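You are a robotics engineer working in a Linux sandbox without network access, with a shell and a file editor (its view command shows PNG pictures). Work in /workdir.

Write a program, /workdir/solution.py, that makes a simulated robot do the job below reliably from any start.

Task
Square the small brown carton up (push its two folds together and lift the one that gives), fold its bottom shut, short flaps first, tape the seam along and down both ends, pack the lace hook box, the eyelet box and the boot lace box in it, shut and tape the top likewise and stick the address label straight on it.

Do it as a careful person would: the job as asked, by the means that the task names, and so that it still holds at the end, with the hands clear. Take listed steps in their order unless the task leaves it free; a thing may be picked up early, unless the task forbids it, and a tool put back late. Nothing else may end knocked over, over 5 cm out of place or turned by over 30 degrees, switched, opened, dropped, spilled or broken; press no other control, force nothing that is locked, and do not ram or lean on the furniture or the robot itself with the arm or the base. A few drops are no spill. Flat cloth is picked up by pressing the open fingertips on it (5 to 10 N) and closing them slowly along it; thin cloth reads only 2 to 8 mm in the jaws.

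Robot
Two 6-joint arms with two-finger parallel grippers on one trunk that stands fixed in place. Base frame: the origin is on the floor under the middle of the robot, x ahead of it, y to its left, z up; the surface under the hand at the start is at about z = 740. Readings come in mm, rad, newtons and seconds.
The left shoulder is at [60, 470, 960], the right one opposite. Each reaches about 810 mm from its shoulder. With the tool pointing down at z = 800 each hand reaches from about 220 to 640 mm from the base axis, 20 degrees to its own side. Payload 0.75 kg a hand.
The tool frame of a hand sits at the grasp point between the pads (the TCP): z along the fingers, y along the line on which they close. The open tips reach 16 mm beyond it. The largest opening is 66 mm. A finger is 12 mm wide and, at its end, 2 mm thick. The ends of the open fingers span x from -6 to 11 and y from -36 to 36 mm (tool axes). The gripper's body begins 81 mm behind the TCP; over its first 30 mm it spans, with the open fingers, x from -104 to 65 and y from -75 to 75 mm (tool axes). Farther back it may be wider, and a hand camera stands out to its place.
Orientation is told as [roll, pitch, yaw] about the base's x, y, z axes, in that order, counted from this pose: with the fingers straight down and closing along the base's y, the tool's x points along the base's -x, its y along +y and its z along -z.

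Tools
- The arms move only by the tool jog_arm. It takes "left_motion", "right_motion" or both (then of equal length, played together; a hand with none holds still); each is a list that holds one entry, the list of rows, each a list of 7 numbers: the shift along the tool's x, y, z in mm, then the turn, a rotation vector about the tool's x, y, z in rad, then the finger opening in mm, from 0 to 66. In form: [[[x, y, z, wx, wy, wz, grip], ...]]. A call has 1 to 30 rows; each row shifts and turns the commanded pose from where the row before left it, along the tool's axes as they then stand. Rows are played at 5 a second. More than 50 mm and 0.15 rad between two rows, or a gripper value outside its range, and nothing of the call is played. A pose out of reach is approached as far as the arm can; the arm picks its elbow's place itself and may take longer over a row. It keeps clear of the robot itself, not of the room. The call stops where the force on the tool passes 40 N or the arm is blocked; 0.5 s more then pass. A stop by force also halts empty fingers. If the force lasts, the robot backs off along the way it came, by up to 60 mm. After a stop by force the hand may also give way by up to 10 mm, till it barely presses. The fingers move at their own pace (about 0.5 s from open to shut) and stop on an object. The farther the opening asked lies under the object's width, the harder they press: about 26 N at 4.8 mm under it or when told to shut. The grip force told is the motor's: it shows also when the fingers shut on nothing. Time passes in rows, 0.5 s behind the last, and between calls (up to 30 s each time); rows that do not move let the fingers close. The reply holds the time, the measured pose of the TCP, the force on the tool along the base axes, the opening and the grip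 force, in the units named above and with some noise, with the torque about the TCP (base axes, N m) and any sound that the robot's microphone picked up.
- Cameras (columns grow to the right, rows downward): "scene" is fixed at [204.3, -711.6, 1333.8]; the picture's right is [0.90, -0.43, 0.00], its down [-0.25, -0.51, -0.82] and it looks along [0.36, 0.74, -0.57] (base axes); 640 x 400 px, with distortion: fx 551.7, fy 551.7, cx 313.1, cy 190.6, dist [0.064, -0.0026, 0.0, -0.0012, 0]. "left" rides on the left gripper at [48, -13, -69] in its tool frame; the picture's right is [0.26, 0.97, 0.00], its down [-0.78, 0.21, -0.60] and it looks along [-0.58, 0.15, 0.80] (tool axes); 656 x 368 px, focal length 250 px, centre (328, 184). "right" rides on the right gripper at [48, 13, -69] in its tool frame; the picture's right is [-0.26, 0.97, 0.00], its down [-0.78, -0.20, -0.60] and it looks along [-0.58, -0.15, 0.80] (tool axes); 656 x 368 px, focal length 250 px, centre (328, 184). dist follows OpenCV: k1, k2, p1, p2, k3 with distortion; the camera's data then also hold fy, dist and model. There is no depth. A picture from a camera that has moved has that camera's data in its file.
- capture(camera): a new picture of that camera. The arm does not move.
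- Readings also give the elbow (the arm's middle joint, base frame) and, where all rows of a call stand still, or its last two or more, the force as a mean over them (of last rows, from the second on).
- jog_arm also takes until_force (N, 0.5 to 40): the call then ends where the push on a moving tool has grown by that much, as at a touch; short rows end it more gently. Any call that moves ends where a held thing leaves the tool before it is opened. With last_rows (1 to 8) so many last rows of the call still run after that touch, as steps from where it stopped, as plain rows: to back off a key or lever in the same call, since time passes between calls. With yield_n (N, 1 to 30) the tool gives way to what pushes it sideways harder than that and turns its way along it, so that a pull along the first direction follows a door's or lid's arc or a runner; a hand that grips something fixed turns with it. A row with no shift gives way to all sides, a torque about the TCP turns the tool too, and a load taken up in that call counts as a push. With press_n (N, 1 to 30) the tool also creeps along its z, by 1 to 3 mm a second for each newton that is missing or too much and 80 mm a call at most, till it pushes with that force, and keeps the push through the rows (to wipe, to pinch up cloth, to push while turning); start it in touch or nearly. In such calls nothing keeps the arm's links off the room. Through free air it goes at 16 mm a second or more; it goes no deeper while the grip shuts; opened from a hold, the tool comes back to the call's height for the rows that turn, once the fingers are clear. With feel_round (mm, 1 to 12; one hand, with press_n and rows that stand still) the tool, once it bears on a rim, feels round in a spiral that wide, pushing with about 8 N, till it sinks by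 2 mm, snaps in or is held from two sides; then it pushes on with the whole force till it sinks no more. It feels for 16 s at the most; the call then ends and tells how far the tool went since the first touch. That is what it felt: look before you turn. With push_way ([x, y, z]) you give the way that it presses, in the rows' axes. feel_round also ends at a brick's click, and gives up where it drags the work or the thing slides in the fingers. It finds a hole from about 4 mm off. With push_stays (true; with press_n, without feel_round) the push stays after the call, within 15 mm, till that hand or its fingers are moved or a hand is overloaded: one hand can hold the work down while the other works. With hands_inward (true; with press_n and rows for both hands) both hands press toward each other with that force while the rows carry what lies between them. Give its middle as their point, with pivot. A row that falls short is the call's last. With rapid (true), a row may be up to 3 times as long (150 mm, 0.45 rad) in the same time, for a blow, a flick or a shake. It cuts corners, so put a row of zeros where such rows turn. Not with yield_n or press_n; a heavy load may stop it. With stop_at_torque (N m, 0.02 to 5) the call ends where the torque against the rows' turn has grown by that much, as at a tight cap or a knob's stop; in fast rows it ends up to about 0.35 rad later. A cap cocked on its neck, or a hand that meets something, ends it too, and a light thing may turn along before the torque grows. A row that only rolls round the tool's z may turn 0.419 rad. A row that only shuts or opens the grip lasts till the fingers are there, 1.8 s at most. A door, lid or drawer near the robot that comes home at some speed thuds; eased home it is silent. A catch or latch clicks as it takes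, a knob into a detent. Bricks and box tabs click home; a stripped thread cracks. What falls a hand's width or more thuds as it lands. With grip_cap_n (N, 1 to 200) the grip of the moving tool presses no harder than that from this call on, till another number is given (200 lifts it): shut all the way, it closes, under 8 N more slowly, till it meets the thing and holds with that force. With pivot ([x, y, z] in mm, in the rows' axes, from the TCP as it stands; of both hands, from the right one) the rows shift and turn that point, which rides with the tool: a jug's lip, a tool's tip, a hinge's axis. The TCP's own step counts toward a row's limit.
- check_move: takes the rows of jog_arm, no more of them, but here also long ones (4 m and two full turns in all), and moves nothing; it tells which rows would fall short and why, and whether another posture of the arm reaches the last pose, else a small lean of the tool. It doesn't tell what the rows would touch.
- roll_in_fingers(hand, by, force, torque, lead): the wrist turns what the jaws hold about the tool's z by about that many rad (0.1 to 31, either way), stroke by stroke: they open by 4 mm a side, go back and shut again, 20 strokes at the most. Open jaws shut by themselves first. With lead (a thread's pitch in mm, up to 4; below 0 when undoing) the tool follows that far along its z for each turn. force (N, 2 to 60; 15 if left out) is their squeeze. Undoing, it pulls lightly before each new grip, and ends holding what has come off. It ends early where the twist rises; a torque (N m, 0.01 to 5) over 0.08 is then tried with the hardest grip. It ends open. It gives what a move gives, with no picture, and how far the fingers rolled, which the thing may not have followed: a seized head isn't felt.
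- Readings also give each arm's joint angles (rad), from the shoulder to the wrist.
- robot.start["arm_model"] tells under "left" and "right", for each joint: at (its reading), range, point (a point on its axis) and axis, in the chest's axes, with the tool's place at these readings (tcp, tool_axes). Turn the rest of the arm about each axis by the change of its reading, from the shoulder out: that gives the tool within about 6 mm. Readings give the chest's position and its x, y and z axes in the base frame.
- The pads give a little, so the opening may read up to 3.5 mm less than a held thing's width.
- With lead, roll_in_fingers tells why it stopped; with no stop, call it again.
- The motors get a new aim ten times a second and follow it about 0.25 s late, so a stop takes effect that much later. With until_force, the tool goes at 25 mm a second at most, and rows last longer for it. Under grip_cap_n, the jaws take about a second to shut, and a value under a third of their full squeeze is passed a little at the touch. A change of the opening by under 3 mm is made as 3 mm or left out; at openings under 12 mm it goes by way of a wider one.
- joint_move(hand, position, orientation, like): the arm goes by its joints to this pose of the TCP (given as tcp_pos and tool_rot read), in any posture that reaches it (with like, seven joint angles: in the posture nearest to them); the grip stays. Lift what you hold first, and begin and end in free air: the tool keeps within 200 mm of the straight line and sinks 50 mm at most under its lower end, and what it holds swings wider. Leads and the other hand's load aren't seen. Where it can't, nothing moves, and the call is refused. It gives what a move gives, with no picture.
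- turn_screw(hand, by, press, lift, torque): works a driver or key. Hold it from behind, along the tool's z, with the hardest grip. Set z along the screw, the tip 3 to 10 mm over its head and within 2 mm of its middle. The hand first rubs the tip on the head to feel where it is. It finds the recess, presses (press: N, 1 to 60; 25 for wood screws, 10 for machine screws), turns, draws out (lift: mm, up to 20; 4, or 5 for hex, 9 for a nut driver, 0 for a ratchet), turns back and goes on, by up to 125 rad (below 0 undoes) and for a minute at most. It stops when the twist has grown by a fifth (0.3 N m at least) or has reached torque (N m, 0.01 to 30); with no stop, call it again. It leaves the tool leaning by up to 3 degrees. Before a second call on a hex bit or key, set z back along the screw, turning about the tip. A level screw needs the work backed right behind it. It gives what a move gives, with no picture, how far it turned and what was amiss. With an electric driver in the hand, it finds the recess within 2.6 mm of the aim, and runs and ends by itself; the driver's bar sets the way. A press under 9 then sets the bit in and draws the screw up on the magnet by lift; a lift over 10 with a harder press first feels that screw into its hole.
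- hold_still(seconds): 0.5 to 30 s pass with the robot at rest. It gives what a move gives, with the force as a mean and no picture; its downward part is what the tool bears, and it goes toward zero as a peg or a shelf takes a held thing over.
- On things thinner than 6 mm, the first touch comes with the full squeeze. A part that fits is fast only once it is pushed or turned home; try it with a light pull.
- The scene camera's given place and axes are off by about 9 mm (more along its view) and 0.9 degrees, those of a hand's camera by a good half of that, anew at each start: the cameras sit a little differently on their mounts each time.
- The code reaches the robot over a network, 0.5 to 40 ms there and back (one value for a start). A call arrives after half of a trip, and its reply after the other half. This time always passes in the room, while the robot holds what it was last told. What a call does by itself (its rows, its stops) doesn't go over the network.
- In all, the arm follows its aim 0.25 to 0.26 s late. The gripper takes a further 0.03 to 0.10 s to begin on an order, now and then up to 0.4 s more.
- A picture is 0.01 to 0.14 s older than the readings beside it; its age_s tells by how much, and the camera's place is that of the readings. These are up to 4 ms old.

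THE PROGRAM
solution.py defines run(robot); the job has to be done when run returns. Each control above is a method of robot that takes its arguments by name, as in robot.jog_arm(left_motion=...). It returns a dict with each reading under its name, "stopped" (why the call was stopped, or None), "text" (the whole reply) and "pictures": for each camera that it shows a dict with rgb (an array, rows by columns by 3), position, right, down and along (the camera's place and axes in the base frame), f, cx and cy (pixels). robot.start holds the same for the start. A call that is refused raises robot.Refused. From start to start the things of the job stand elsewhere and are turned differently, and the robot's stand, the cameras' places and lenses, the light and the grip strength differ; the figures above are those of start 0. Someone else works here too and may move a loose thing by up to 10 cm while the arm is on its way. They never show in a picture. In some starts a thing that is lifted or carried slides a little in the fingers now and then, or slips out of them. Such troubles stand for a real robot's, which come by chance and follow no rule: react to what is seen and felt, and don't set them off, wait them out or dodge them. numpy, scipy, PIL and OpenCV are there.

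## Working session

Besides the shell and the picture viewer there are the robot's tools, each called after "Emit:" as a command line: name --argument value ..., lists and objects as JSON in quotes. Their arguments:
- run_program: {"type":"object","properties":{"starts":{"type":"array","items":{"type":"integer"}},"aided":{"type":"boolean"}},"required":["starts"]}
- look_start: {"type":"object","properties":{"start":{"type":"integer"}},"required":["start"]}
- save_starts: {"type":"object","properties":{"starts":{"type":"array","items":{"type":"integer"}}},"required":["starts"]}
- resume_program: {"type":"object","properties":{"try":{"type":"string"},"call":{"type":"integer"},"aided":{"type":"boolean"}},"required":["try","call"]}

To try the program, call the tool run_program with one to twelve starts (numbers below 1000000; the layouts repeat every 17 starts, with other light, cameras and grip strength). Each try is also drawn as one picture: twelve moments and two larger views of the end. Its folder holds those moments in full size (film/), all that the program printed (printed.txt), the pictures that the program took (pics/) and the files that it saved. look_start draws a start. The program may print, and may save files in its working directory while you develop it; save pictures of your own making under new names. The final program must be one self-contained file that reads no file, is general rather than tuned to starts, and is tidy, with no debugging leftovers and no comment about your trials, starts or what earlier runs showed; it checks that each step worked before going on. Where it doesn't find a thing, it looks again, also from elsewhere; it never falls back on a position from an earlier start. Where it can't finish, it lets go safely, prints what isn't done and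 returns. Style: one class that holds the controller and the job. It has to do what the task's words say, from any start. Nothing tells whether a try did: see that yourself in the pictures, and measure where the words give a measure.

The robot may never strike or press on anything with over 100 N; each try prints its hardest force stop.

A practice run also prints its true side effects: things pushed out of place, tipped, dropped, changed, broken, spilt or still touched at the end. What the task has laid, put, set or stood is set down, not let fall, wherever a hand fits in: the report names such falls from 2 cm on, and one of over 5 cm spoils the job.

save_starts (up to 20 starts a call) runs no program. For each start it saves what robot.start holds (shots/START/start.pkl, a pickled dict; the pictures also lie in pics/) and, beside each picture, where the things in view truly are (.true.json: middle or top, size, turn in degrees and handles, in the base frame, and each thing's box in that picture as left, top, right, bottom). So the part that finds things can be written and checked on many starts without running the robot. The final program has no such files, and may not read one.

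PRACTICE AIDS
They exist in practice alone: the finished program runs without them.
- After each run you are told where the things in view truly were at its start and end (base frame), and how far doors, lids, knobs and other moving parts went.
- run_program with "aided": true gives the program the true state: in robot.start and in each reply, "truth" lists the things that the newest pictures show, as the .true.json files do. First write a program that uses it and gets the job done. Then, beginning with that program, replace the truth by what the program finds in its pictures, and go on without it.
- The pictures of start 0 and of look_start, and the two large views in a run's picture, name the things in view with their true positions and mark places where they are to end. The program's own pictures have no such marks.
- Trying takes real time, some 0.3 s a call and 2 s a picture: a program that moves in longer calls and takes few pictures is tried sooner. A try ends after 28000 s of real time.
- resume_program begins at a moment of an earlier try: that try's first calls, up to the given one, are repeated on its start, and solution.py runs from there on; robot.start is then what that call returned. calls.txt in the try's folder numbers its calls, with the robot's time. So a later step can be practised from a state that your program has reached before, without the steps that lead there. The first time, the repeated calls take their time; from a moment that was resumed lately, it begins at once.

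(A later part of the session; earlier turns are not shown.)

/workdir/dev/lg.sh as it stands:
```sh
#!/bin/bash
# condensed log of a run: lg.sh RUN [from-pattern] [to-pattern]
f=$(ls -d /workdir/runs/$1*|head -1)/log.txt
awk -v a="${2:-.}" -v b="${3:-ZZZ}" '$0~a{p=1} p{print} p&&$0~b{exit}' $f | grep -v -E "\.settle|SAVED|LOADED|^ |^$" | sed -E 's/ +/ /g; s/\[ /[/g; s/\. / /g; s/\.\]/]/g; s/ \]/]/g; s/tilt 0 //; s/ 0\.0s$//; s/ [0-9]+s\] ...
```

```bash
cd /workdir; W=200 dev/lg.sh 093_start143 | head -120
```

```text
[0] ===== survey
[8] measure carton [3] from [455 -45 -95 2] to [453.1 -44.4 -93.6 2] sup 1.00 sh 0.99 TRUE [440 -61 742] -93.0 W 2.0 {}
[63] measure carton [3] from [453.1 -44.4 -93.6 2] to [453.1 -44.3 -93.6 2] sup 1.00 sh 0.99 TRUE [440 -61 742] -93.0 W 2.0 {}
[63] measure carton [26] from [453.1 -44.4 -93.6 2] to [453.1 -44.3 -93.6 2] sup 1.00 sh 0.99 TRUE [440 -61 742] -93.0 W 2.0 {}
[63] calibrate 0.90 [443.9 -56.7 -92.7 2] TRUE [440 -61 742] -93.0 W 2.0 {} {left: array([-0.2, -0 , 0.4, -1.7, -0.3, -1.1]), right: array([0.4, -0.4, 0.4, 0.3, -2.8, 1.5])} {scene: array([3.6, -10 , 
[71] measure lace hook box [27, 28, 26] from [320 315 10 749] to [322.5 320.8 3.7 749] sup 0.99 sh 0.99 TRUE [322.0, 318.0, 766.0] -87.0 tilt 0
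[71] measure eyelet box [27, 28, 26] from [325 225 20 749] to [329.3 234.4 3.6 749] sup 0.83 sh 0.79 TRUE [327.0, 231.0, 765.0] -87.0 tilt 0
[71] measure boot lace box [27, 28, 26] from [335 145 10 749] to [335.9 150.8 3.2 749] sup 0.56 sh 0.76 TRUE [331.0, 147.0, 764.0] -87.0 tilt 0
[71] measure board [27, 28, 26] from [329.3 234.4 3.6 740] to [328.6 237.9 4 740] sup 0.60 sh 0.47 TRUE [327.0, 233.0, 744.0] -87.0 tilt 0
[71] measure label [27, 28, 26] from [525 285 0 815] to [522.4 286.3 1.2 815] sup 1.00 sh 0.93 TRUE [522.0, 281.0, 815.0] -90.0 tilt 0
[71] measure tape gun [29, 30, 26] from [470 -420 20 769] to [473.5 -416.6 24.6 769] sup 0.84 sh 0.95 TRUE [463.0, -424.0, 769.0] 23.0 tilt 0
[72] ===== room
[73] ===== square
[73] choose right (90, 86) room 65 [43 31 68 -3 78 46]
[75] measure carton [31] from [443.9 -56.7 -92.7 2] to [445.4 -57.9 -92.5 2] sup 1.00 sh 1.00 TRUE [440 -61 742] -93.0 W 2.0 {}
[76] .slide_flat:1101 R tip[440 -127.1 763.4] m[-2.3 0.7 0.9] F[2 2 5] TRUE [440 -61 742] -93.0 W 2.0 {}
[77] .slide_flat:1102 R tip[438.5 -129.2 752.9] m[-3.8 -1.4 2.4] F[-11 -10 23] w65.1 g0.2 
[78] .slide_flat:1103 R tip[422 -131.5 752.9] m[0.5 -2 2.4] F[14 8 8] TRUE [428 -63 742] -97.0 W 2.0 {}
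[79] .slide_flat:1104 R tip[421 -131.1 752.9] m[-0.5 -1.6 2.4] F[4 2 -4] 
[80] .slide_flat:1106 R tip[419.6 -128.5 890.6] m[-1.9 0.9 0.1] F[1 0 -6] 
[84] measure carton [32, 33] from [430 -60 -97 2] to [432.1 -61.2 -96.6 2.5] sup 0.93 sh 0.99 TRUE [428 -63 742] -97.0 W 2.0 {}
[84] choose left (0, 46, 90) room 26 [31 36 89 -124 -49 -12]
[87] measure carton [34] from [432.1 -61.2 -96.6 2.5] to [431.7 -58.1 -96.7 2] sup 0.92 sh 1.00 TRUE [428 -63 742] -97.0 W 2.0 {}
[87] choose right (90,) room 19 [14 13 119 35 44 -4]
[90] measure carton [35, 36] from [431.7 -58.1 -96.7 2] to [433 -62 -96.2 2] sup 0.72 sh 0.99 TRUE [428 -63 742] -97.0 W 2.0 {}
[91] .open_carton:1157 L tip[443.3 49.2 753.5] m[-1.9 -0.3 -0.2] F[-8 7 4] R tip[405.7 -292.9 766.1] m[-1.9 1.5 0.8] F[0 1 4] 
[93] .open_carton:1159 L tip[445.9 49.2 739.8] m[0.9 1.6 -1.9] F[-13 10 13] 
[94] .open_carton:1160 L tip[449.1 41.6 740] m[5 2 1.2] F[-9 14 10] 
[95] .break_open:1112 R tip[407.3 -295.6 749.2] m[-0.4 -2.1 0.8] F[-14 -7 21] TRUE [428 -64 742] -97.0 W 2.0 {}
[96] .break_open:1121 R tip[409.1 -293.2 757.1] m[1.3 -0.7 -0.4] F[-1 -1 -8] TRUE [428 -65 742] -97.0 W 2.0 {}
[97] .squeeze:1116 L tip[447.6 37.6 739.9] m[3.5 -2 1.1] F[-2 6 9] R tip[410.4 -282.2 759.9] m[1.7 1.3 2.3] F[-8 -5 3] TRUE [427 -67 742] -97.0 W 2.0 {}
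[98] .break_open:1121 L tip[444.8 34.8 739.9] m[0.7 -4.8 1.1] F[-2 5 9] R tip[408.5 -292.8 756.8] m[0.7 -0.3 0.3] F[6 2 -2] TRUE [427 -70 742] -97.0 W 2.0 {}
[99] .squeeze:1116 L tip[444.9 35 739.9] m[0.8 -4.6 1.1] F[-2 5 9] R tip[410.9 -283.4 756.7] m[2.1 0.1 0.3] F[-10 -7 4] TRUE [427 -68 744] -96.0 tilt 1 W 2.0 {}
[100] .break_open:1121 L tip[444.9 35 739.9] m[0.8 -4.6 1.1] F[-2 5 9] R tip[407.8 -293.1 757.4] m[-0 -0.6 -0.5] F[10 4 -8] 
[101] .squeeze:1116 L tip[444.9 34.9 739.9] m[0.8 -4.7 1.1] F[-2 5 10] R tip[411.1 -279.9 761] m[2.3 3.7 3.2] F[-8 -3 4] 
[102] .break_open:1121 L tip[444.9 34.9 739.9] m[0.8 -4.7 1.1] F[-2 6 10] R tip[408.1 -292 757.5] m[0.3 0.5 1.7] F[3 1 4] 
[103] .squeeze:1116 L tip[445 35 739.8] m[0.9 -4.6 1] F[-2 6 10] R tip[411.8 -283.5 757.3] m[3.1 0 1.5] F[-9 -8 4] w40.7 g1.8 TRUE [427 -68 744] -97.0 tilt 1 W 2.0 {}
[104] .squeeze:1116 L tip[445 35.2 740] m[0.9 -4.4 1.2] F[-6 19 9] R tip[414.1 -282 757.5] m[4.9 -2.3 0.7] F[-8 -22 5] w43.3 g9.2 TRUE [427 -68 744] -96.0 tilt 1 W 2.0 {}
[105] .squeeze:1116 L tip[445.2 35.4 739.9] m[1.1 -4.2 1.2] F[-6 19 9] R tip[415.5 -279.5 795.1] m[5.6 -5.9 1.2] F[-5 -23 -7] w43.5 g8.8 TRUE [428 -67 755] -96.0 tilt 5 W 2.0 {}
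[106] .squeeze:1116 L tip[446.2 37.5 739.8] m[2.1 -2.1 1] F[-3 12 11] R tip[421 -270.4 834.8] m[9.1 -16 1.2] F[-4 -26 -3] w43.7 g9.6 TRUE [430 -63 767] -96.0 tilt 12 W 2.0 {}
[107] .break_open:1134 L tip[446.4 37.6 739.9] m[2.2 -2 1.1] F[-2 12 5] R tip[411.6 -280 758] m[2.4 -0.3 0.4] F[1 -8 4] w41.6 g3.6 TRUE [428 -65 744] -97.0 tilt 1 W 2.0 {}
[108] .break_open:1135 L tip[444.2 41.5 740] m[-0.5 -3.1 1.2] F[9 -9 -4] R tip[408.6 -289 757.6] m[0.5 0.6 -0.4] F[9 3 -8] TRUE [427 -65 742] -97.0 W 2.0 {}
[116] measure carton [37, 38] from [433.5 -58.2 -96.2 2] to [431.9 -62.9 -96.4 2.6] sup 0.93 sh 0.99 TRUE [427 -65 742] -97.0 W 2.0 {}
[116] choose left (0, 46, 90) room 26 [31 36 89 -123 -49 -12]
[119] measure carton [39] from [431.9 -62.9 -96.4 2.6] to [431.2 -59.7 -96.6 2] sup 0.92 sh 0.99 TRUE [427 -65 742] -97.0 W 2.0 {}
[119] choose right (90,) room 18 [14 13 120 35 44 -4]
[122] measure carton [40, 41] from [431.2 -59.7 -96.6 2] to [432.6 -63.7 -96.2 2] sup 0.71 sh 0.99 TRUE [427 -65 742] -97.0 W 2.0 {}
[123] .open_carton:1157 L tip[443.3 46.5 754] m[-1.3 -1.3 0.3] F[-8 6 5] R tip[406 -292.7 766.5] m[-1.5 3.4 1.2] F[1 1 5] 
[125] .open_carton:1159 L tip[444.3 47.6 740] m[-0.1 1.8 -1.7] F[-7 9 10] 
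[126] .open_carton:1160 L tip[445.4 39.9 740.1] m[1.8 2 1.1] F[-8 9 7] 
[127] .break_open:1112 R tip[406.9 -297.4 749.4] m[-0.7 -2.1 0.9] F[-8 -6 20] TRUE [427 -66 742] -97.0 W 2.0 {}
[128] .break_open:1121 R tip[406.2 -295.5 755.1] m[-1.6 -1.2 -1.8] F[-0 0 -8] 
[129] .squeeze:1116 L tip[445.4 37.6 739.8] m[1.9 -0.3 0.8] F[-4 8 8] R tip[410 -282.7 758.8] m[1.3 2.6 1.9] F[-6 -5 1] TRUE [427 -67 742] -97.0 W 2.0 {}
[130] .break_open:1121 L tip[443.4 35.7 740] m[-0.1 -2.2 1] F[-6 9 10] R tip[408.4 -295 755.4] m[0.7 -0.8 -0.8] F[7 3 -5] TRUE [428 -69 742] -97.0 W 2.0 {}
[131] .squeeze:1116 L tip[443.6 35.7 739.9] m[-0 -2.2 0.9] F[-6 8 11] R tip[410.6 -284.4 757.3] m[1.9 0.9 1.1] F[-8 -6 6] w40.7 g1.9 TRUE [427 -69 742] -96.0 W 2.0 {}
[132] .squeeze:1116 L tip[443.9 35.2 740.1] m[0.3 -2.7 1.1] F[2 14 6] R tip[413.3 -282.2 758] m[4.4 0.8 1.9] F[-10 -17 4] w42.6 g7.3 TRUE [429 -68 744] -96.0 tilt 1 W 2.0 {}
[133] .squeeze:1116 L tip[444 35.2 739.8] m[0.4 -2.7 0.9] F[1 16 7] R tip[415.6 -279.7 796.1] m[6.1 -2.8 2] F[-4 -20 -8] w42.8 g7.8 TRUE [430 -67 756] -96.0 tilt 6 W 2.0 {}
[134] .squeeze:1116 L tip[444.5 36.2 739.8] m[0.9 -1.7 0.8] F[-2 11 11] R tip[419.9 -271.9 835.1] m[8.2 -14.2 1.3] F[-3 -23 -3] w43.0 g8.4 TRUE [431 -64 767] -95.0 tilt 12 W 2.0 {}
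[135] .break_open:1134 L tip[444.6 36.1 740.1] m[1 -1.8 1.1] F[-0 9 2] R tip[411.6 -282 760.3] m[2.7 0.9 2.5] F[3 -4 5] w40.9 g2.3 TRUE [429 -67 744] -96.0 tilt 1 W 3.9 {}
[136] .break_open:1135 L tip[442.3 41.2 739.9] m[-1.8 -1.6 0.9] F[9 -9 -6] R tip[409.1 -293.7 758.7] m[1.3 -0.8 0.5] F[9 4 -7] TRUE [429 -67 742] -96.0 W 4.0 {}
[144] measure carton [42, 43] from [432.9 -61.4 -96.2 2] to [433.2 -65.4 -95.6 4.5] sup 0.92 sh 0.99 TRUE [429 -67 742] -96.0 W 4.0 {}
[144] choose left (0, 46, 90) room 26 [32 36 90 -123 -48 -11]
[147] measure carton [44] from [433.2 -65.4 -95.6 4.5] to [432.5 -62 -95.8 3.8] sup 0.86 sh 1.00 TRUE [429 -67 742] -96.0 W 4.0 {}
[147] choose right (90,) room 15 [13 13 118 34 46 -4]
[150] measure carton [45, 46] from [432.5 -62 -95.8 3.8] to [433.6 -62.7 -95.7 3.7] sup 0.71 sh 1.00 TRUE [429 -67 742] -96.0 W 4.0 {}
[151] .open_carton:1157 L tip[443.3 48.2 755.6] m[-1.5 -0.8 1.9] F[-8 7 5] R tip[410 -294.7 770.2] m[-0.4 0.4 0.5] F[2 -0 6] 
[155] .open_carton:1159 L tip[444.5 48.8 739.8] m[-0.1 1.8 -1.9] F[-10 7 8] 
[156] .open_carton:1160 L tip[446.9 40.7 740.1] m[3.1 1.7 1.3] F[-9 12 8] 
[157] .break_open:1112 R tip[408.3 -295.7 749.3] m[-2.2 -1.3 0.9] F[-7 -5 19] 
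[158] .break_open:1121 R tip[408.8 -293.1 759.1] m[-1.9 0.3 0.8] F[0 -0 -8] 
[159] .squeeze:1116 L tip[446.1 37.5 740.1] m[2.3 -1.5 1.2] F[-5 9 10] R tip[414.9 -282 763.9] m[3.3 2.5 5.6] F[-9 -7 3] w40.9 g2.1 TRUE [428 -67 742] -96.0 W 4.2 {}
[160] .break_open:1121 L tip[445.6 36.7 740] m[1.8 -2.3 1.2] F[-4 10 12] R tip[412.4 -292.4 758] m[1.8 1.1 3.3] F[2 -0 5] TRUE [428 -68 742] -95.0 W 4.2 {}
[161] .squeeze:1116 L tip[445.8 36.4 740.1] m[2 -2.6 1.3] F[-3 8 10] R tip[414.4 -282.9 758.3] m[2.9 1.6 3.7] F[-10 -8 5] w40.7 g1.5 TRUE [428 -68 742] -95.0 W 4.6 {}
[162] .break_open:1121 L tip[443.4 34.2 739.8] m[-0.4 -4.8 1] F[-7 8 11] R tip[411.9 -292.2 758.3] m[1.3 1.3 2.9] F[10 3 -6] TRUE [429 -71 742] -95.0 W 5.4 {}
[163] .squeeze:1116 L tip[444.6 35 739.8] m[0.8 -4 1] F[-5 8 11] R tip[416.3 -282.7 761.4] m[4.7 1.8 6] F[-10 -8 4] w40.9 g1.7 TRUE [430 -70 742] -95.0 W 7.1 {}
[164] .break_open:1121 L tip[443.6 34 739.9] m[-0.1 -5 1.1] F[-5 6 10] R tip[413 -292.4 758.2] m[2.4 1.1 4.5] F[4 2 0] TRUE [431 -71 742] -95.0 W 7.8 {}
[165] .squeeze:1116 L tip[443.7 33.9 739.9] m[-0 -5.1 1.1] F[-4 6 11] R tip[414.8 -280.2 758.5] m[3.3 4.3 4.8] F[-9 -6 5] TRUE [431 -71 742] -95.0 W 8.1 {}
[166] .squeeze:1116 L tip[444.8 35.5 740] m[1 -3.5 1.2] F[-6 21 10] R tip[419.5 -276.8 760.4] m[7.2 -0.3 6.1] F[-10 -21 6] w42.8 g7.9 TRUE [434 -70 742] -95.0 W 9.2 {}
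[167] .squeeze:1116 L tip[445.4 35 740] m[1.6 -3.9 1.2] F[-4 18 8] R tip[419.3 -261.6 805.1] m[6.3 8.8 11] F[-3 -10 -6] w42.4 g6.6 TRUE [434 -70 742] -95.0 W 29.0 {}
[168] .break_open:1131 L tip[440.2 37.5 751.8] m[-3.5 -1.5 -2] F[8 -8 -8] R tip[413.3 -267.4 821.3] m[0.4 3 3.1] F[-1 2 -8] TRUE [431 -69 755] -96.0 tilt 8 W 15.9 {}
[176] measure carton [47, 48] from [434.4 -54.7 -95.7 3.7] to [436.7 -58.2 -95 6.2] sup 0.92 sh 0.99 TRUE [432 -60 742] -96.0 W 5.8 {}
[176] choose left (0, 46, 90) room 26 [31 35 91 -123 -48 -12]
[179] measure carton [49] from [436.7 -58.2 -95 6.2] to [436.2 -55.2 -95.3 5.4] sup 0.81 sh 1.00 TRUE [432 -60 742] -96.0 W 5.8 {}
[179] choose right (90,) room 18 [14 13 116 33 47 -3]
[182] measure carton [50, 51] from [436.2 -55.2 -95.3 5.4] to [437.4 -56.2 -95 5.5] sup 0.71 sh 1.00 TRUE [432 -60 742] -96.0 W 5.8 {}
[183] .open_carton:1157 L tip[446.5 54.6 754.2] m[-0.6 -1 0.4] F[-7 5 5] R tip[417.4 -287.1 774.5] m[0.2 1.4 0.1] F[2 0 4] TRUE [432 -60 742] -96.0 W 5.8 {}
[184] .open_carton:1159 L tip[444.7 53.5 739.8] m[-2.2 -0.1 -1.9] F[-12 9 12] 
[185] .open_carton:1160 L tip[447.3 46.1 739.8] m[1 0.4 1] F[-9 7 6] 
[186] .break_open:1112 R tip[413.1 -287.9 749.4] m[-4.2 0.3 0.9] F[-6 -7 22] TRUE [432 -60 745] -96.0 tilt 2 W 5.7 {}
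[187] .break_open:1121 R tip[413.4 -286.3 756.2] m[-4 0.9 -1.5] F[0 -1 -8] TRUE [432 -60 743] -96.0 tilt 1 W 5.7 {}
[188] .squeeze:1116 L tip[447 43 739.9] m[0.8 -2.6 1] F[-4 9 10] R tip[421 -275.8 761.6] m[2.9 2.4 3.9] F[-8 -7 4] w40.7 g2.1 TRUE [433 -60 744] -96.0 tilt 1 W 6.0 {}
[189] .break_open:1121 L tip[447.1 42.9 739.9] m[0.8 -2.7 1] F[-4 9 10] R tip[418.6 -284.8 758.4] m[1.2 2.4 3] F[2 0 5] TRUE [433 -61 744] -95.0 tilt 1 W 6.0 {}
[190] .squeeze:1116 L tip[447.1 42.8 739.9] m[0.8 -2.8 1] F[-3 9 11] R tip[421.3 -274.7 757.5] m[3.2 3.6 2.2] F[-10 -6 4] 
[191] .break_open:1121 L tip[447.1 42.8 739.9] m[0.9 -2.8 1] F[-2 9 10] R tip[417.7 -285.2 756.1] m[0.3 2 -0.2] F[9 3 -8] TRUE [433 -61 744] -95.0 tilt 1 W 6.1 {}
[192] .squeeze:1116 L tip[447.2 42.8 739.9] m[0.9 -2.8 1] F[-3 8 11] R tip[420.1 -275.2 759.4] m[2 3.1 3.1] F[-7 -6 3] TRUE [434 -61 744] -95.0 tilt 1 W 6.3 {}
[193] .break_open:1121 L tip[447.2 42.7 739.9] m[0.9 -2.9 1] F[-3 9 10] R tip[418.1 -285.5 756.3] m[0.8 1.8 0.6] F[8 2 -4] TRUE [434 -61 743] -95.0 tilt 1 W 6.4 {}
[194] .squeeze:1116 L tip[447.2 42.7 739.9] m[0.9 -2.9 1] F[-3 8 10] R tip[421.5 -274.5 758.1] m[3.3 3.7 2.4] F[-9 -6 5] TRUE [434 -61 744] -95.0 tilt 1 W 6.5 {}
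[195] .squeeze:1116 L tip[446.9 42.5 739.8] m[0.7 -3.1 1] F[-5 20 10] R tip[423.6 -270.2 758.8] m[4.9 2.3 3.1] F[-12 -21 6] w42.6 g6.9 TRUE [434 -61 744] -95.0 tilt 1 W 9.0 {}
[196] .squeeze:1116 L tip[447 42.3 739.9] m[0.7 -3.3 1.1] F[-4 17 9] R tip[424 -256.9 801.6] m[4.8 9.4 7.5] F[-3 -11 -4] w42.0 g5.6 TRUE [434 -61 744] -95.0 tilt 1 W 27.8 {}
[197] .break_open:1131 L tip[441.9 43.3 752.6] m[-4.3 -2.3 -1.2] F[9 -8 -8] R tip[419.8 -263.2 818.4] m[0.6 3.1 0.2] F[-2 -0 -9] TRUE [429 -62 765] -95.0 tilt 5 W 16.4 {}
[205] measure carton [52, 53] from [437.9 -50.4 -95 5.5] to [436 -54.8 -94.1 6.6] sup 0.93 sh 0.99 TRUE [431 -56 742] -95.0 W 5.9 {}
[205] choose left (0, 46, 90) room 26 [31 35 92 -122 -47 -12]
[208] measure carton [54] from [436 -54.8 -94.1 6.6] to [435.4 -51.4 -94.4 5.6] sup 0.84 sh 1.00 TRUE [431 -56 742] -95.0 W 5.9 {}
[208] choose right (90,) room 20 [14 14 115 33 48 -3]
[211] measure carton [55, 56] from [435.4 -51.4 -94.4 5.6] to [435.8 -52.4 -94.1 5.6] sup 0.68 sh 1.00 TRUE [431 -56 742] -95.0 W 5.9 {}
[212] .open_carton:1157 L tip[442.8 56.8 755.9] m[-1 -2.7 2.2] F[-8 7 6] R tip[420.1 -283.3 775.9] m[0.9 1.7 1.1] F[3 0 5] TRUE [431 -56 742] -95.0 W 5.9 {}
[216] .open_carton:1159 L tip[441.5 59.2 739.8] m[-2.2 1.7 -1.9] F[-11 10 12] 
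[217] .open_carton:1160 L tip[444.9 52 740] m[1.8 2.5 1.2] F[-8 11 10] 
[218] .break_open:1112 R tip[415.7 -286.9 749.3] m[-3.5 -2.2 0.9] F[-10 -6 23] TRUE [432 -56 745] -95.0 tilt 2 W 5.8 {}
[219] .break_open:1121 R tip[415.8 -285.4 756.7] m[-3.5 -1.8 -2.6] F[1 1 -8] TRUE [432 -56 742] -95.0 W 5.8 {}
[220] .squeeze:1116 L tip[444.4 48.9 740] m[1.3 -0.6 1.2] F[-5 9 10] R tip[421.6 -271.8 762.4] m[1.6 2.9 3.1] F[-7 -4 4] TRUE [432 -56 742] -95.0 W 5.9 {}
[221] .break_open:1121 L tip[442.4 46.8 740] m[-0.7 -2.7 1.2] F[-6 7 11] R tip[420.3 -283.8 758.8] m[1 -0.1 1.1] F[4 2 1] TRUE [432 -58 742] -95.0 W 6.4 {}
[222] .squeeze:1116 L tip[442.4 46.8 740] m[-0.7 -2.7 1.2] F[-5 7 11] R tip[422.2 -271.7 759.7] m[2.3 3 2.1] F[-9 -6 6] TRUE [432 -58 742] -95.0 W 6.5 {}
[223] .squeeze:1116 L tip[442.3 45.4 740] m[-0.8 -4.2 1.2] F[-8 18 8] R tip[426.3 -267.5 761.7] m[6 2.4 4] F[-11 -17 5] w42.0 g5.2 TRUE [432 -60 742] -94.0 W 9.7 {}
[224] .squeeze:1116 L tip[442.4 45.1 740] m[-0.7 -4.4 1.2] F[-6 16 8] R tip[425.3 -254.1 801.7] m[4.6 9.6 7.7] F[-2 -9 -6] w42.0 g5.9 TRUE [432 -60 742] -94.0 W 27.3 {}
[225] .break_open:1131 L tip[438.6 48.7 752.8] m[-4.5 -0.8 -1] F[8 -7 -9] R tip[422.2 -261.4 818.7] m[1.4 2.2 0.5] F[3 3 -8] TRUE [429 -59 754] -94.0 tilt 7 W 16.0 {}
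[233] measure carton [57, 58] from [436.2 -47.5 -94.1 5.6] to [434.5 -49 -93.6 7.6] sup 0.92 sh 0.99 TRUE [430 -51 742] -94.0 W 6.9 {}
[233] choose left (0, 46, 90) room 26 [31 34 94 -121 -46 -13]
[236] measure carton [59] from [434.5 -49 -93.6 7.6] to [433.6 -46 -93.9 6.6] sup 0.86 sh 1.00 TRUE [430 -51 742] -94.0 W 6.9 {}
[236] choose right (90,) room 25 [15 14 114 32 48 -2]
```

```bash
cd /workdir; cat src/50_square.py
```

```text
    # ----------------------------------------------------------------------------------- squaring and standing up

    def push_board(self):
        """Push the board a little to the left if it takes up the place where both hands can work on the carton."""
        needed = upturned_carton(np.r_[RIGHTMOST_SPOT, 90, np.zeros(4)])
        if self.leeway(needed, *(set(self.things) - {'board'}), fixtures=False) > 0:
            return

        def way(dip):
            place = self.place_of('board')
            return [absolute(place, tip_at(np.array([0, along - BOARD[1] / 2, up]), pointing(90, dip)))
                    for along, up in ((-18, 110), (-18, 0), (BOARD_SHIFT - 4, 2), (BOARD_SHIFT - 20, 6))]

        ways = ((dip, way(dip)[:2]) for dip in (68, 76))
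        _, before, end, clear = way(self.prepare('right', ways, ['table', 'carton'], 66))
        self.move(12, right=shifted(before, 12 * Z))
        self.settle('right')
        self.move(4, right=(*before, -6 * Z))
        self.move(4, right=(*shifted(end, (self.miss('right')[2] - 2) * Z), 6 * unit(end[0] - before[0])))
        self.move(8, right=clear)
        self.nudge('right', 110 * Z)
        by = self.place_of('board')[1][:2, 1] * BOARD_SHIFT
        for name in ('board', *GOODS):
            self.things[name].at[:2] += by

    def by_lying(self, along, up):
        """A point by the lying carton: from the middle of its lower wall toward its right fold, and over the table."""
        at = self.things['carton'].at
        return np.r_[at[:2], TABLE + up] + along * level(at[2])

    def lower_finger(self, along, up, axes, out):
        """The pose that has the end of the lower finger, this far off the tool's axis, at a point by the carton."""
        return tip_at(self.by_lying(along, up), axes, FINGERTIP - Y * out * np.sign(axes[2, 1]))

    def stop_way(self, heading, dip, roll):
        """How the shut left fingers come to stand on the table, with their upper edge against the left fold."""
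        axes = pointing(self.things['carton'].at[2] + heading, dip, roll)
        return [self.lower_finger(along, up, axes, 2.5) for along, up in ((-140, 95), (-114, 12), (-104, 0))]

    def hook(self, roll, angle, out=0, dx=0, dz=0):
        """The pose of the right fingertip at the right fold, or this far out from it, with the carton thus open."""
        along, up, _ = blend(X, Y, angle) * (2 * SHORT + 1 + out)
        axes = pointing(self.things['carton'].at[2] + 180, 65, roll)
        return self.lower_finger(LONG + along + dx, CARD + up + dz, axes, 20)

    def leaning(self, roll, angle):
        """The same, bearing down on the fold, so that the carton does not slide while it is leant over."""
        return (*self.hook(roll, angle, np.interp(angle, (108, 134), (-8, -1))), -np.interp(angle, (100, 125), (7, 0)) * Z)

    def hook_way(self, roll):
        first = self.things['carton'].at[3]
        return [self.hook(roll, first, 15, 0, 85), self.hook(roll, first, 11)] + [
            self.hook(roll, angle) for angle in np.linspace(first, 133, 6)]

    def squaring_room(self, enough):
        """The least room that hands and carton would have in squaring it and standing it up, where it lies."""
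        at, ignore = self.things['carton'].at, ('carton', 'table', *SIDE)
        room = self.leeway(lying_carton(np.r_[at[:3], 133]), 'carton', fixtures=False)
        for hand, way, choices, opening in (('right', self.hook_way, ROLLS, 40), ('left', self.stop_way, STOPS, 0),
                                            ('right', self.raising_way, RAISINGS, 52)):
            if room >= enough:
                options = ((choice, way(*choice)) for choice in choices)
                room = min(room, self.choose(hand, options, ignore, opening, enough).room)
        return room

    def roomy_place(self):
        """The nearest place for the flat carton that leaves good room to work, or else as much as there is."""
        here = self.things['carton'].at
        places = [np.array([*place, here[3]], float)
                  for place in product(range(340, 480, 15), range(-240, -50, 15), range(-111, -68, 7))]
        places.sort(key=lambda at: np.linalg.norm((at - here) * [1, 1, 3, 0]))
        for enough, at in product((16, 10, 5, 0), places):
            with self.supposing('carton', at):
                if self.leeway(lying_carton(at), 'carton') > enough and self.squaring_room(enough) >= enough:
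                    return at
        raise RuntimeError('there is no room to square the carton')

    def slide_flat(self):
        """Press both right fingertips on the flat carton and slide it to where there is room to work on it."""
        carton, goal = self.things['carton'], self.roomy_place()

        def way(heading, dip):
            pose = tip_at(np.array([SHORT, 0, 3 * CARD]), pointing(heading, dip))
            start, end = (absolute((np.r_[at[:2], TABLE], yawed(at[2])), pose) for at in (carton.at, goal))
            return [shifted(start, 170 * Z), start, end, shifted(end, 140 * Z)]

        _, start, end, above = self.reach_for('right', 'carton', way, list(product((90, 135), (86, 80))), 66, ['table'])
        self.move(15, right=shifted(start, 12 * Z))
        self.move(4, 3, right=(*start, -14 * Z))
        self.move(8, right=(*end, 5 * unit(end[0] - start[0]) - 14 * Z))
        self.move(4, 3, right=end)
        carton.at = goal
        self.move(8, right=above)
        self.inspect('carton', 'right')

    def break_open(self, roll, height):
        """Push the flat carton's folds together and lift the right one, which gives only if met at its crease."""
        carton, along, stop = self.things['carton'], level(self.things['carton'].at[2]), self.aim('left')
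        self.move(4, 2, right=(*self.hook(roll, 0, 10, 0, -CARD), -8 * Z))
        table, rise = self.miss('right')[2], height - 1

        def squeeze(angle, force, up):
            self.move(5, 4, left=(*stop, force * along - 6 * Z),
                      right=(*self.hook(roll, angle, 0, 0, table + up), -force * along))
            return (self.miss('right') - self.miss('left')) @ along

        for _ in range(4):
            self.move(3, right=self.hook(roll, 0, 9, 0, table + rise - CARD))
            spare = squeeze(0, 6, rise - CARD)
            error = rise + self.miss('right')[2] - height
            if abs(error) < 0.7:
                break
            rise -= 0.8 * error
        carton.at[:2] += np.clip(spare + 1, -8, 8) * along[:2]
        for angle, force, up in ((0, 22, rise - CARD), (17, 22, 0), (35, 10, 0)):
            spare = squeeze(angle, force, up)
            if spare < -10:
                self.move(5, right=self.hook(roll, angle, 0, 0, 25), left=shifted(stop, 15 * Z))
                return False
        if spare > 7:
            self.move(5, right=(*self.hook(roll, 2, 0, 0, table), -10 * along), left=(*stop, 10 * along))
            self.move(5, right=self.hook(roll, 2, 10, 0, table), left=shifted(stop, -5 * along))
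        return spare <= 7

    def square_up(self):
        """Open the flat carton, and lean it over the other way till its creases let it stand square."""
        carton, heights = self.things['carton'], [9.3, 8.5, 10, 9.3, 11, 7.5, 9.3]
        carton.spread, carton.least = (12, 12, 5, 20), (-np.inf, -np.inf, -np.inf, 2)
        while carton.at[3] < 84:
            if not heights:
                raise RuntimeError('the carton does not open square')
            for enough in (8, 6, 3, 0):
                if carton.at[3] < 60 and self.squaring_room(enough) < enough:
                    self.slide_flat()
            self.reach_for('left', 'carton', self.stop_way, STOPS, 0, ['table'])
            roll, = self.prepare('right', ((choice, self.hook_way(*choice)) for choice in ROLLS), ('carton', 'table'), 40)
            if self.refresh('carton', [self.snap('right'), self.snap('left')], 'right') < 15:
                self.open_carton(roll, heights.pop(0))
            self.inspect('carton', 'right')

    def open_carton(self, roll, height):
        carton = self.things['carton']
        axes, angle = self.aim('left')[1], carton.at[3]
        self.move(left=self.lower_finger(-114, 12, axes, 2.5), right=self.hook(roll, angle, 11, 0, 8))
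        self.settle(*SIDE)
        self.move(4, left=(*self.lower_finger(-112, 0, axes, 2.5), -5 * Z))
        self.move(4, left=self.lower_finger(-104, self.miss('left')[2] - 1, axes, 2.5))
        if angle > 8 or self.break_open(roll, height):
            self.move(5, left=self.aim('left'), right=self.hook(roll, angle if angle > 8 else 35, 0, -8))
            self.play(right=[self.hook(roll, a, 0, -7) for a in np.linspace(max(angle, 35), 82, 13)])
            if np.linalg.norm(self.miss('right')) > 18:
                self.play(right=[self.hook(roll, a, 0, -3) for a in range(77, 30, -5)])
                raise RuntimeError('the opening carton is caught on something')
            self.move(3, 4, right=self.leaning(roll, 81))
            carton.at[3] = 90
            self.nudge('left', 15 * unit(Z - axes[:, 2]))
            self.withdraw('left', 190)
            self.play(right=[self.leaning(roll, a) for a in np.linspace(82, 138, 14)])
            self.wait(30)
            self.play(right=[self.hook(roll, a, 0, -9, np.interp(a, (70, 100, 130), (12, 0, -6)))
                             for a in range(125, 69, -5)])
            self.nudge('right', 40 * Z)
        else:
            self.withdraw('left')
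        self.withdraw('right', 70)
        self.park('left')

    @staticmethod
    def pinch(crease, yaw, pitch, heading=0, aside=0, back=38):
        """The pose of the fingers on a long flap; it rises by this pitch from its crease, toward the carton's right."""
        axes = yawed(yaw - 90) @ spin(1, np.radians(pitch))
        return tip_at(crease + axes @ [-back, aside, 0], axes @ pointing(heading, 0, -90), 3 * X)

    @staticmethod
    def right_crease(spot, rim):
        return np.r_[spot[:2], rim] + (SHORT + CARD / 2) * level(spot[2] - 90)

    def free_spot(self, spot, shape, needs=lambda at: []):
        """The place near this one where the standing carton has room, and a way for each (hand, opening, ways)."""
        best, found = -np.inf, None
        for cost, shift in SHIFTS:
            at = np.r_[np.add(spot, shift), 90, np.zeros(4)]
            if 10 - cost > best:
                room = min(10, self.leeway(shape(at), 'carton') - 5)
                for hand, opening, ways in needs(at) if room - cost > best else []:
                    if room - cost > best:
                        room = min(room, self.choose(hand, ways, ('carton', *SIDE), opening, room).room)
                if room > self.least_room() and room - cost > best:
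                    best, found = room - cost, at
        if found is None:
            raise RuntimeError('there is no free place for the carton')
        return found

    def raising_way(self, heading, dip, spot=FOLDING_SPOT):
        """How the right hand takes the lying carton by its upper bottom flap and stands it on its top flaps.

        The carton is swung only in the air, since dragging it sideways would shut its soft creases again.
        """
        yaw = self.things['carton'].at[2] + 180
        crease = self.by_lying(0, 2 * SHORT + 1.5 * CARD) + HIGH * level(yaw + 90)
        end = self.right_crease(spot, TABLE + FLAP + 2 * HIGH)
        start, rest = self.pinch(crease, yaw, dip, heading), self.pinch(end, spot[2], 90, heading)
        lifted = crease + 115 * Z + 20 * level(yaw - 90)
        swing = [self.pinch(lifted + (end + 60 * Z - lifted) * [t, t, t ** 4], yaw + (spot[2] - yaw) * t,
                            dip + (90 - dip) * t, heading) for t in np.linspace(0, 1, 8)]
        before = shifted(start, 62 * level(yaw + 90) - 3 * Z)
        return [shifted(before, 30 * Z), before, start, *swing, rest]

    def carry_by_flap(self, way):
        """Shut the fingers on a flap at the way's first pose, carry the carton along it and let go."""
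        self.move(12, right=way[0])
        self.settle('right')
        if not 1 < self.fingers('right', 0) < 7:
            self.fingers('right', 44)
            self.nudge('right', -65 * way[0][1][:, 2], 12)
            raise RuntimeError('the fingers missed the flap')
        self.play(right=[pose for a, b in zip(way, way[1:-1]) for pose in between(a, b, 15, 4.5)])
        self.set_down('right', way[-1], 28)
        self.fingers('right', 36)

    def stand_up(self):
        """Stand the squared carton on its top flaps."""
        carton, spot = self.things['carton'], self.free_spot(FOLDING_SPOT, upturned_carton)
        way = self.reach_for('right', 'carton', self.raising_way, [(*choice, spot) for choice in RAISINGS], 52)
        self.move(right=way[1])
        self.carry_by_flap(way[2:])
        spot[3] = carton.at[3]
        self.stands(upturned_carton, spot, TABLE + FLAP + 2 * HIGH)
        self.nudge('right', -80 * self.aim('right')[1][:, 2])
        self.inspect('carton', 'right', 'left')

    def stands(self, shape, at, rim):
        """Note that the carton now stands with open flaps, whose long creases are at this height."""
        self.add('carton', shape, at, ('card',), ('amber',), (12, 12, 6, 5, 15, 15, 15, 15), range(-30, 150, 10)).rim = rim

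    def working_ways(self, at):
        """The tightest ways that the hands take at the carton if it stands here: in taping it and clamping it."""
        with self.supposing('carton', at):
            flap, aside, (dips,), (roll,) = LONG_PUSHERS['left']
            holding = self.pushing(flap, 100, dips, roll, aside), self.holding(*ON_SEAM), self.holding(*BY_SEAM)
            needs = [('right', 22, [(None, self.far_way(*FAR_STARTS[2]) + self.near_way(NEAR_PITCHES[-1]))]),
                     ('left', 66, [(None, [pose[:2] for pose in holding])])]
            if self.things['carton'].shape is upturned_carton:
                needs += self.turning_ways(np.r_[at[:2], TURNED_YAW], 0.15)
            return needs

    def shift_carton(self, spot):
        """Lift the empty carton by a long flap and stand it on the free place nearest to the spot."""
        carton = self.things['carton']
        spot = self.free_spot(spot, carton.shape, self.working_ways)

        def way(heading):
            pitch = 90 - carton.at[4]
            start = self.pinch(self.right_crease(carton.at, carton.rim), carton.at[2], pitch, heading)
            end = self.pinch(self.right_crease(spot, carton.rim), spot[2], pitch, heading)
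            return [shifted(start, -85 * start[1][:, 2]), start, shifted(start, 28 * Z), shifted(end, 28 * Z), end]

        self.carry_by_flap(self.reach_for('right', 'carton', way, [(0,), (15,), (-15,)], 36)[1:])
        carton.at[:3] = spot[:3]
        self.nudge('right', -80 * self.aim('right')[1][:, 2])
        self.inspect('carton', 'right', 'left')
```

```bash
cd /workdir; cat src/10_head.py
```

```text
"""Square up, shut, tape, fill and label the small brown carton.

Lengths are in mm and forces in N. Joint angles are in rad, all other angles in degrees. A pose is a tuple
(position, axes) or (position, axes, force that the tool is to exert), in the base frame.
"""
from contextlib import contextmanager, suppress
from functools import partial
from itertools import product
from types import SimpleNamespace as Record

import cv2
import numpy as np
from scipy.ndimage import map_coordinates
from scipy.optimize import least_squares
from scipy.spatial.transform import Rotation

X, Y, Z = np.eye(3)
UPRIGHT = np.c_[X, Z, -Y]
TABLE = 740.0

# The arms: shoulder, upper arm, forearm and hand, with six joints each.
SIDE = {'left': -1, 'right': 1}
UPPER_ARM, ELBOW_OFFSET, FOREARM, HAND = np.hypot(300, 60), np.arctan2(60, 300), 300.0, 200.0
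JOINT_LOW = np.array([-3.054, -1.815, 0.035, -3.054, -1.8326, -3.054])
JOINT_HIGH = np.array([3.054, 1.2217, 3.1067, 3.054, 2.199, 3.054])
JOINT_STEP = np.array([0.08, 0.08, 0.08, 0.13, 0.13, 0.14])
STIFFNESS = np.array([280, 240, 350, 55, 120, 14.0])  # N m per rad
FRICTION = np.array([3.3, 9, 8, 4.4, 5, 3.4]) / 1000  # rad by which a moving joint trails
SAG = np.array([0, 2.8, 1.4, 8, 2.5, 0]) / 1000  # rad per N m of the arm's own weight
DOWN = np.diag([-1.0, 1, -1])
FINGERTIP = np.array([3, 0, 17.0])

# Spheres (x, y, z, radius) in tool axes that cover a finger and the rest of the hand.
FINGER_SPHERES = np.array([[3, 2, 12, 6], [2, 4, 0, 9], [1, 6, -15, 13], [0, 6, -32, 19], [0, 6, -52, 25]], float)
HAND_SPHERES = np.array([[0, y, -85, 21] for y in (-58, -30, 0, 30, 58)] + [
    [54, 12, -82, 16], [54, -12, -82, 16], [32, 0, -98, 19], [-55, 0, -118, 25], [-92, 8, -119, 29],
    [-92, -8, -119, 29], [-10, 0, -120, 35], [-10, 0, -157, 35]], float)

# Places (middle, half size) that the arms keep out of: table, own base and mast, leaflet and wall.
ROOM = [((400, 0, TABLE - 200), (900, 1500, 200)), ((-40, 0, 650), (200, 900, 192)), ((-200, 0, 1200), (220, 200, 600)),
        ((820, -190, 900), (200, 230, 200)), ((920, 0, 1000), (200, 1500, 600))]

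# Colours as (log red/green, log blue/green), counted from those of the green mat.
COLOURS = {'mat': [(0, 0)], 'card': [(0.42, -0.175)], 'white': [(0.21, 0.16)], 'red': [(1.15, 0.03)],
           'amber': [(0.54, -0.45), (0.66, -0.75)], 'yellow': [(0.44, -1.15), (0.42, -0.75)], 'green': [(-0.32, -0.36)],
           'blue': [(-0.12, 0.58)], 'cloth': [(0.85, -0.3)]}

# The carton's half length, half width and half height between its creases, its flaps and its card.
LONG, SHORT, HIGH, FLAP, CARD = 100.0, 70.0, 50.5, 70.0, 3.5
GOODS = {'lace hook box': ('blue', (80, 50, 35)), 'eyelet box': ('yellow', (70, 50, 32)),
         'boot lace box': ('green', (115, 44, 30))}
# Where the carton is best worked on (x, y, yaw), and how far it may be placed off that.
FOLDING_SPOT, BOTTOM_SPOT, TOP_SPOT, TURNED_YAW = (350, -185, 92), (369, -180, 35), (364, -180, 53), 25
SHIFTS = sorted((np.hypot(x, y) / 12 + abs(yaw) / 4, (x, y, yaw))
                for x, y, yaw in product(range(-120, 121, 10), range(-120, 121, 10), (0, 4, -4, 8, -8)))
RIGHTMOST_SPOT, BOARD_SHIFT = (370, -200, 43), 38
BOARD, LABEL, FEEDER = (140, 250, 9), (114, 76, 0.4), (118, 120, 75)

# Where the goods go in the carton (see by_carton), their lean on the way in, and the grasp's dip and offset.
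STOWAGE = {'lace hook box': Record(along=-32, across=17, depth=94.5, lean=10, grasp=(66, 20)),
           'eyelet box': Record(along=33, across=19, depth=94.5, lean=-10, grasp=(66, 18)),
           'boot lace box': Record(along=0, across=0, depth=60.5, lean=0, grasp=(76, 22))}
PASSING_GRASPS = [(heading, dip, beyond, depth) for dip, beyond, depth in ((70, 0, 2), (55, 0, 2), (45, -15, 4), (36, -22, 6))
                  for heading in (0, 180)]
LABEL_GRASPS = list(product((40, 30, 48, 0, 15), (20, 28), (90, -90)))

# How each hand folds a flap: which one, how far aside, and choices for its dip (at first, at last) and its roll.
SHORT_PUSHERS = {'right': (3, 0, [(35, 42), (50, 55)], (180, 0)), 'left': (1, 0, [(35, 42)], (0, 180))}
LONG_PUSHERS = {'right': (0, 10, [(45, 55), (58, 66)], (180, 0)), 'left': (2, 28, [(38, 36)], (0,))}

# Where the left hand holds the shut flaps (see holding): astride the seam, and beside it.
ON_SEAM, BY_SEAM = (-52, -2, 0, -25), (0, 55, 0, 0)

# How a short flap is creased: the opening, and the leading fingertip's place inside and above the flap's crease.
CREASING = [(12, -34, 53), (21, 4, 56), (36, 26, 49), (51, 42, 35), (66, 52, 17), (66, 53, -31)]

# Ways to set the hands at the lying carton, in order of liking.
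STOPS = [*product((0, 15, -15, 30, -30), (46, 50, 54), (90, -90)), (45, 46, -90), (-45, 46, 90)]
ROLLS = [(90,), (-90,)]
CLAMP_ROLLS = 0, -12, -24, 30, 55
RAISINGS = list(product((0, 20, -20, 35), (12, 20, 27)))

# The tape gun in its own axes: x from handle to nose, z along the axle of the roll.
GUN_ROLL, GUN_ROLLER, GUN_GRIP = np.array([33.5, 7, 0]), np.array([141.5, -50.5, 0]), np.array([-77, -17.5, -3])
GUN_WEIGHT, GUN_DROOP = 4.9, 7.1
GUN_PUSH, GUN_TWIST = 8, 7  # a firm push of the roller on a wall, and how far that twists the gun in the fingers
FAR_STARTS = (78, -45), (75, -45), (72, -45), (69, -36)  # the gun's pitch, and the roller's height from the top
NEAR_PITCHES = 38, 40, 41.5
PRESSINGS = [(0.45, 0), (0.6, 0), (0.75, 0), (0.9, 0), (1.05, 0), (1.2, 0), (1.1, 13), (1.1, -13), (1.1, -30), (1.1, 30),
             (1.5, 0), (1.5, 13), (1.5, -13)]  # how firmly the roller is pressed on, and how far aside of its aim
WALL = LONG + CARD + 12  # from the carton's middle to the roller's axle, with the roller on an end wall


# ---------------------------------------------------------------------------------------------------- geometry

def unit(v):
    return np.asarray(v, float) / np.linalg.norm(v)


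def level(azimuth):
    """The level direction at this angle from x."""
    return np.array([np.cos(np.radians(azimuth)), np.sin(np.radians(azimuth)), 0])


def bearing(v):
    return np.degrees(np.arctan2(v[1], v[0]))


def wrap(angle, period=360):
    return (angle + period / 2) % period - period / 2


def blend(a, b, angle):
    """The direction a, turned by the angle toward b."""
    return a * np.cos(np.radians(angle)) + b * np.sin(np.radians(angle))


def spin(axis, rad):
    """Rotations about base axis 0, 1 or 2, for one angle or an array of them."""
    i, j = (axis + 1) % 3, (axis + 2) % 3
    m = np.zeros(np.shape(rad) + (3, 3))
    m[..., axis, axis] = 1
    m[..., i, i] = m[..., j, j] = np.cos(rad)
    m[..., j, i], m[..., i, j] = np.sin(rad), -np.sin(rad)
    return m


def turn(vector):
    """The rotation with this rotation vector."""
    return Rotation.from_rotvec(np.radians(vector)).as_matrix()


def yawed(angle):
    return spin(2, np.radians(angle))


def rotvec(axes):
    return Rotation.from_matrix(axes).as_rotvec()


def frame(z, x):
    """Tool axes with this z, and with x as near to the given direction as can be."""
    y = unit(np.cross(z, x))
    return np.c_[np.cross(y, unit(z)), y, unit(z)]


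def pointing(azimuth, dip, roll=0):
    """Tool axes that point this way and this far under level; at roll 0 the hand's camera is underneath."""
    return yawed(azimuth) @ spin(1, np.radians(dip - 90)) @ DOWN @ yawed(roll)


def tip_at(point, axes, tip=FINGERTIP):
    """The pose that puts a point of the tool at a point of the room."""
    return point - axes @ tip, axes


def shifted(pose, by):
    return (pose[0] + by, *pose[1:])


def relative(place, pose):
    """A pose, told in the axes of a place."""
    return place[1].T @ (pose[0] - place[0]), place[1].T @ pose[1]


def absolute(place, pose):
    """A pose that is told in the axes of a place, told in the base frame."""
    return place[0] + place[1] @ pose[0], place[1] @ pose[1]


def between(a, b, step=25, twist=7):
    """Poses on the straight way from a to b, without a."""
    w = rotvec(b[1] @ a[1].T)
    n = int(max(np.linalg.norm(b[0] - a[0]) / step, np.degrees(np.linalg.norm(w)) / twist)) + 1
    return divide(a, b, n)


def divide(a, b, n):
    t = np.arange(1, n + 1)[:, None] / n
    return list(zip(a[0] + (b[0] - a[0]) * t, Rotation.from_rotvec(rotvec(b[1] @ a[1].T) * t).as_matrix() @ a[1]))


# -------------------------------------------------------------------------------------------------- kinematics

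def other(hand):
    return 'left' if hand == 'right' else 'right'


def shoulder(hand):
    return np.array([60, -470.0 * SIDE[hand], 960])


def chain(hand, q):
    """Where the links are at joint angles q (one set or many)."""
    s, q = SIDE[hand], np.asarray(q).T
    waist = spin(2, s * q[0])
    fore = waist @ spin(1, q[1] + q[2])
    rolled = fore @ spin(2, s * q[3])
    axes = rolled @ spin(1, q[4]) @ spin(2, s * q[5])
    elbow = shoulder(hand) + UPPER_ARM * (waist @ spin(1, q[1] + ELBOW_OFFSET))[..., 2]
    wrist = elbow + FOREARM * fore[..., 2]
    hinges = [s * waist[..., 2], waist[..., 1], waist[..., 1], s * fore[..., 2], rolled[..., 1], s * axes[..., 2]]
    return Record(tcp=wrist + HAND * axes[..., 2], axes=axes, elbow=elbow, wrist=wrist, hinges=np.array(hinges))


def forward(hand, q):
    links = chain(hand, q)
    return links.tcp, links.axes


def jacobian(hand, q, point=None):
    """How each joint shifts a point that rides on the tool, and turns the tool."""
    links = chain(hand, q)
    pivots = np.array([shoulder(hand)] * 2 + [links.elbow] + [links.wrist] * 3)
    return np.c_[np.cross(links.hinges, (links.tcp if point is None else point) - pivots), links.hinges].T


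def inverse(hand, poses, bend):
    """Joint angles along the poses, with the wrist bent to this side (1 or -1); NaN where they are too far."""
    s, axes = SIDE[hand], np.array([pose[1] for pose in poses])
    d = np.array([pose[0] for pose in poses]) - HAND * axes[..., 2] - shoulder(hand)
    cosine = ((d ** 2).sum(1) - UPPER_ARM ** 2 - FOREARM ** 2) / (2 * UPPER_ARM * FOREARM)
    elbow = np.arccos(np.where(np.abs(cosine) <= 1, cosine, np.nan))
    waist = np.arctan2(d[:, 1], d[:, 0])
    upper = (np.arctan2(np.hypot(d[:, 0], d[:, 1]), d[:, 2])
             - np.arctan2(FOREARM * np.sin(elbow), UPPER_ARM + FOREARM * np.cos(elbow)))
    m = (spin(2, waist) @ spin(1, upper + elbow)).transpose(0, 2, 1) @ axes
    first = np.unwrap(np.arctan2(bend * m[:, 1, 2], bend * m[:, 0, 2]))
    last = np.unwrap(np.arctan2(bend * m[:, 2, 1], -bend * m[:, 2, 0]))
    return np.c_[s * waist, upper - ELBOW_OFFSET, elbow + ELBOW_OFFSET, s * first,
                 bend * np.arccos(np.clip(m[:, 2, 2], -1, 1)), s * last]


def joint_line(a, b):
    """Small joint steps from a to b; the rolling joints rest while the wrist is so straight that poses can't steer them."""
    fine = np.linspace(a, b, 60)
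    share = np.cumsum(np.clip(np.abs(fine[:, 4]) / 0.15 - 1.5, 1e-6, 1))
    fine[:, 3::2] = a[3::2] + np.outer((share - share[0]) / np.ptp(share), (b - a)[3::2])
    steps = np.r_[0, np.abs(np.diff(fine, axis=0) / JOINT_STEP).max(1).cumsum()]
    marks = np.linspace(0, steps[-1], int(steps[-1]) + 2)[1:]
    return np.stack([np.interp(marks, steps, angles) for angles in fine.T], 1)


def give(hand, q, sense, loads):
    """How far beyond q to aim the soft joints, for friction in this sense, weight, and loads (point, force)."""
    links = chain(hand, q)

    def torque(point, force):
        return jacobian(hand, q, point)[:3].T @ force / 1000

    weight = torque(links.wrist + links.axes @ [-15, 0, 90], 9 * Z)
    weight[:3] += torque((links.elbow + links.wrist) / 2, 9 * Z)[:3]
    weight[:2] += torque((links.elbow + shoulder(hand)) / 2, 8 * Z)[:2]
    friction = FRICTION + [0, 0.0013 * abs(weight[1]), 0, 0, 0, 0]
    load = sum(torque(links.tcp + links.axes @ point, force) for point, force in loads)
    return sense * friction + weight * SAG + load / STIFFNESS


# ------------------------------------------------------------------------- shapes: lists of convex sets of points

CORNERS = np.array(list(product((0, 1), repeat=3)), float)


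def brick(low, high):
    return low + CORNERS * np.subtract(high, low)


def block(size, shift=0):
    """A box that stands on the origin, or this far along x from it."""
    return brick((shift - size[0] / 2, -size[1] / 2, 0), (shift + size[0] / 2, size[1] / 2, size[2]))


def drum(middle, radius, low, high):
    return np.array([middle + radius * level(a) + Z * z for a in range(0, 360, 15) for z in (low, high)])


def placed(parts, origin, axes):
    return [origin + part @ axes.T for part in parts]


def dots(parts):
    """Points spread over the edges and faces of the parts."""
    points = np.vstack([(part[:, None] * t + part * (1 - t)).reshape(-1, 3) for part in parts for t in (0.25, 0.5)])
    return points[np.unique(np.round(points / 12) @ [1e6, 1e3, 1], return_index=True)[1]]


def gaps(points, boxes):
    """The distance from each point to the nearest box (middles, half sizes, axes); below 0 inside one."""
    middles, halves, axes = boxes
    beyond = np.abs(points[..., None, :, :] @ axes - middles[:, None] @ axes) - halves[:, None]
    return (np.linalg.norm(np.maximum(beyond, 0), axis=-1) + np.minimum(beyond.max(-1), 0)).min(-2)


def tube(skew, upper, lower):
    """The carton about its middle, long sides along x; flaps are listed from the -y side, anticlockwise."""
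    corners = [X * LONG * a + level(skew) * SHORT * b for a, b in ((-1, -1), (1, -1), (1, 1), (-1, 1), (-1, -1))]
    parts = []
    for i, (a, b) in enumerate(zip(corners, corners[1:])):
        along, high = unit(b - a), HIGH - CARD * (i % 2)
        out = np.cross(along, Z)
        parts.append(a - Z * high + CORNERS @ [b - a, out * CARD, Z * 2 * high])
        for up, angle in ((Z, min(upper[i], 90)), (-Z, lower[i])):
            edges = [b - a - 3 * along, blend(up, -out, angle) * FLAP, blend(out, up, angle) * CARD]
            parts.append(a + 1.5 * along + up * high + CORNERS @ edges)
    return parts


def lying_carton(at):
    """at: x, y and yaw of the wall on the table, and the angle to which the carton is open."""
    angle = np.clip(at[3], 0, 135)
    middle = np.r_[at[:2], TABLE + CARD] + blend(level(at[2]), Z, angle) * SHORT
    return placed(tube(angle, [0] * 4, [0] * 4), middle, yawed(at[2]) @ UPRIGHT)


def upturned_carton(at):
    """at: x, y, yaw, the angle of the corners, and the angles of the four flaps on top; it stands on the others."""
    return placed(tube(at[3], at[4:8], [0] * 4), np.r_[at[:2], TABLE + FLAP + HIGH], yawed(at[2]))


def upright_carton(at):
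    return placed(tube(at[3], at[4:8], [90] * 4), np.r_[at[:2], TABLE + CARD + HIGH - 1], yawed(at[2]))


def resting(parts):
    """The shape of a rigid thing that stands level; at: x, y, yaw, z."""
    return lambda at: placed(parts, np.r_[at[:2], at[3]], yawed(at[2]))


GUN_GRASP = GUN_GRIP, pointing(0, 35 - GUN_DROOP)
GUN_BODY = [brick((-153.5, -27.5, -16), (-26, -10, 14)), drum(GUN_ROLL, 52.5, -24, 24),
            brick((-40, -63, -29), (153, 0, 27))]
```

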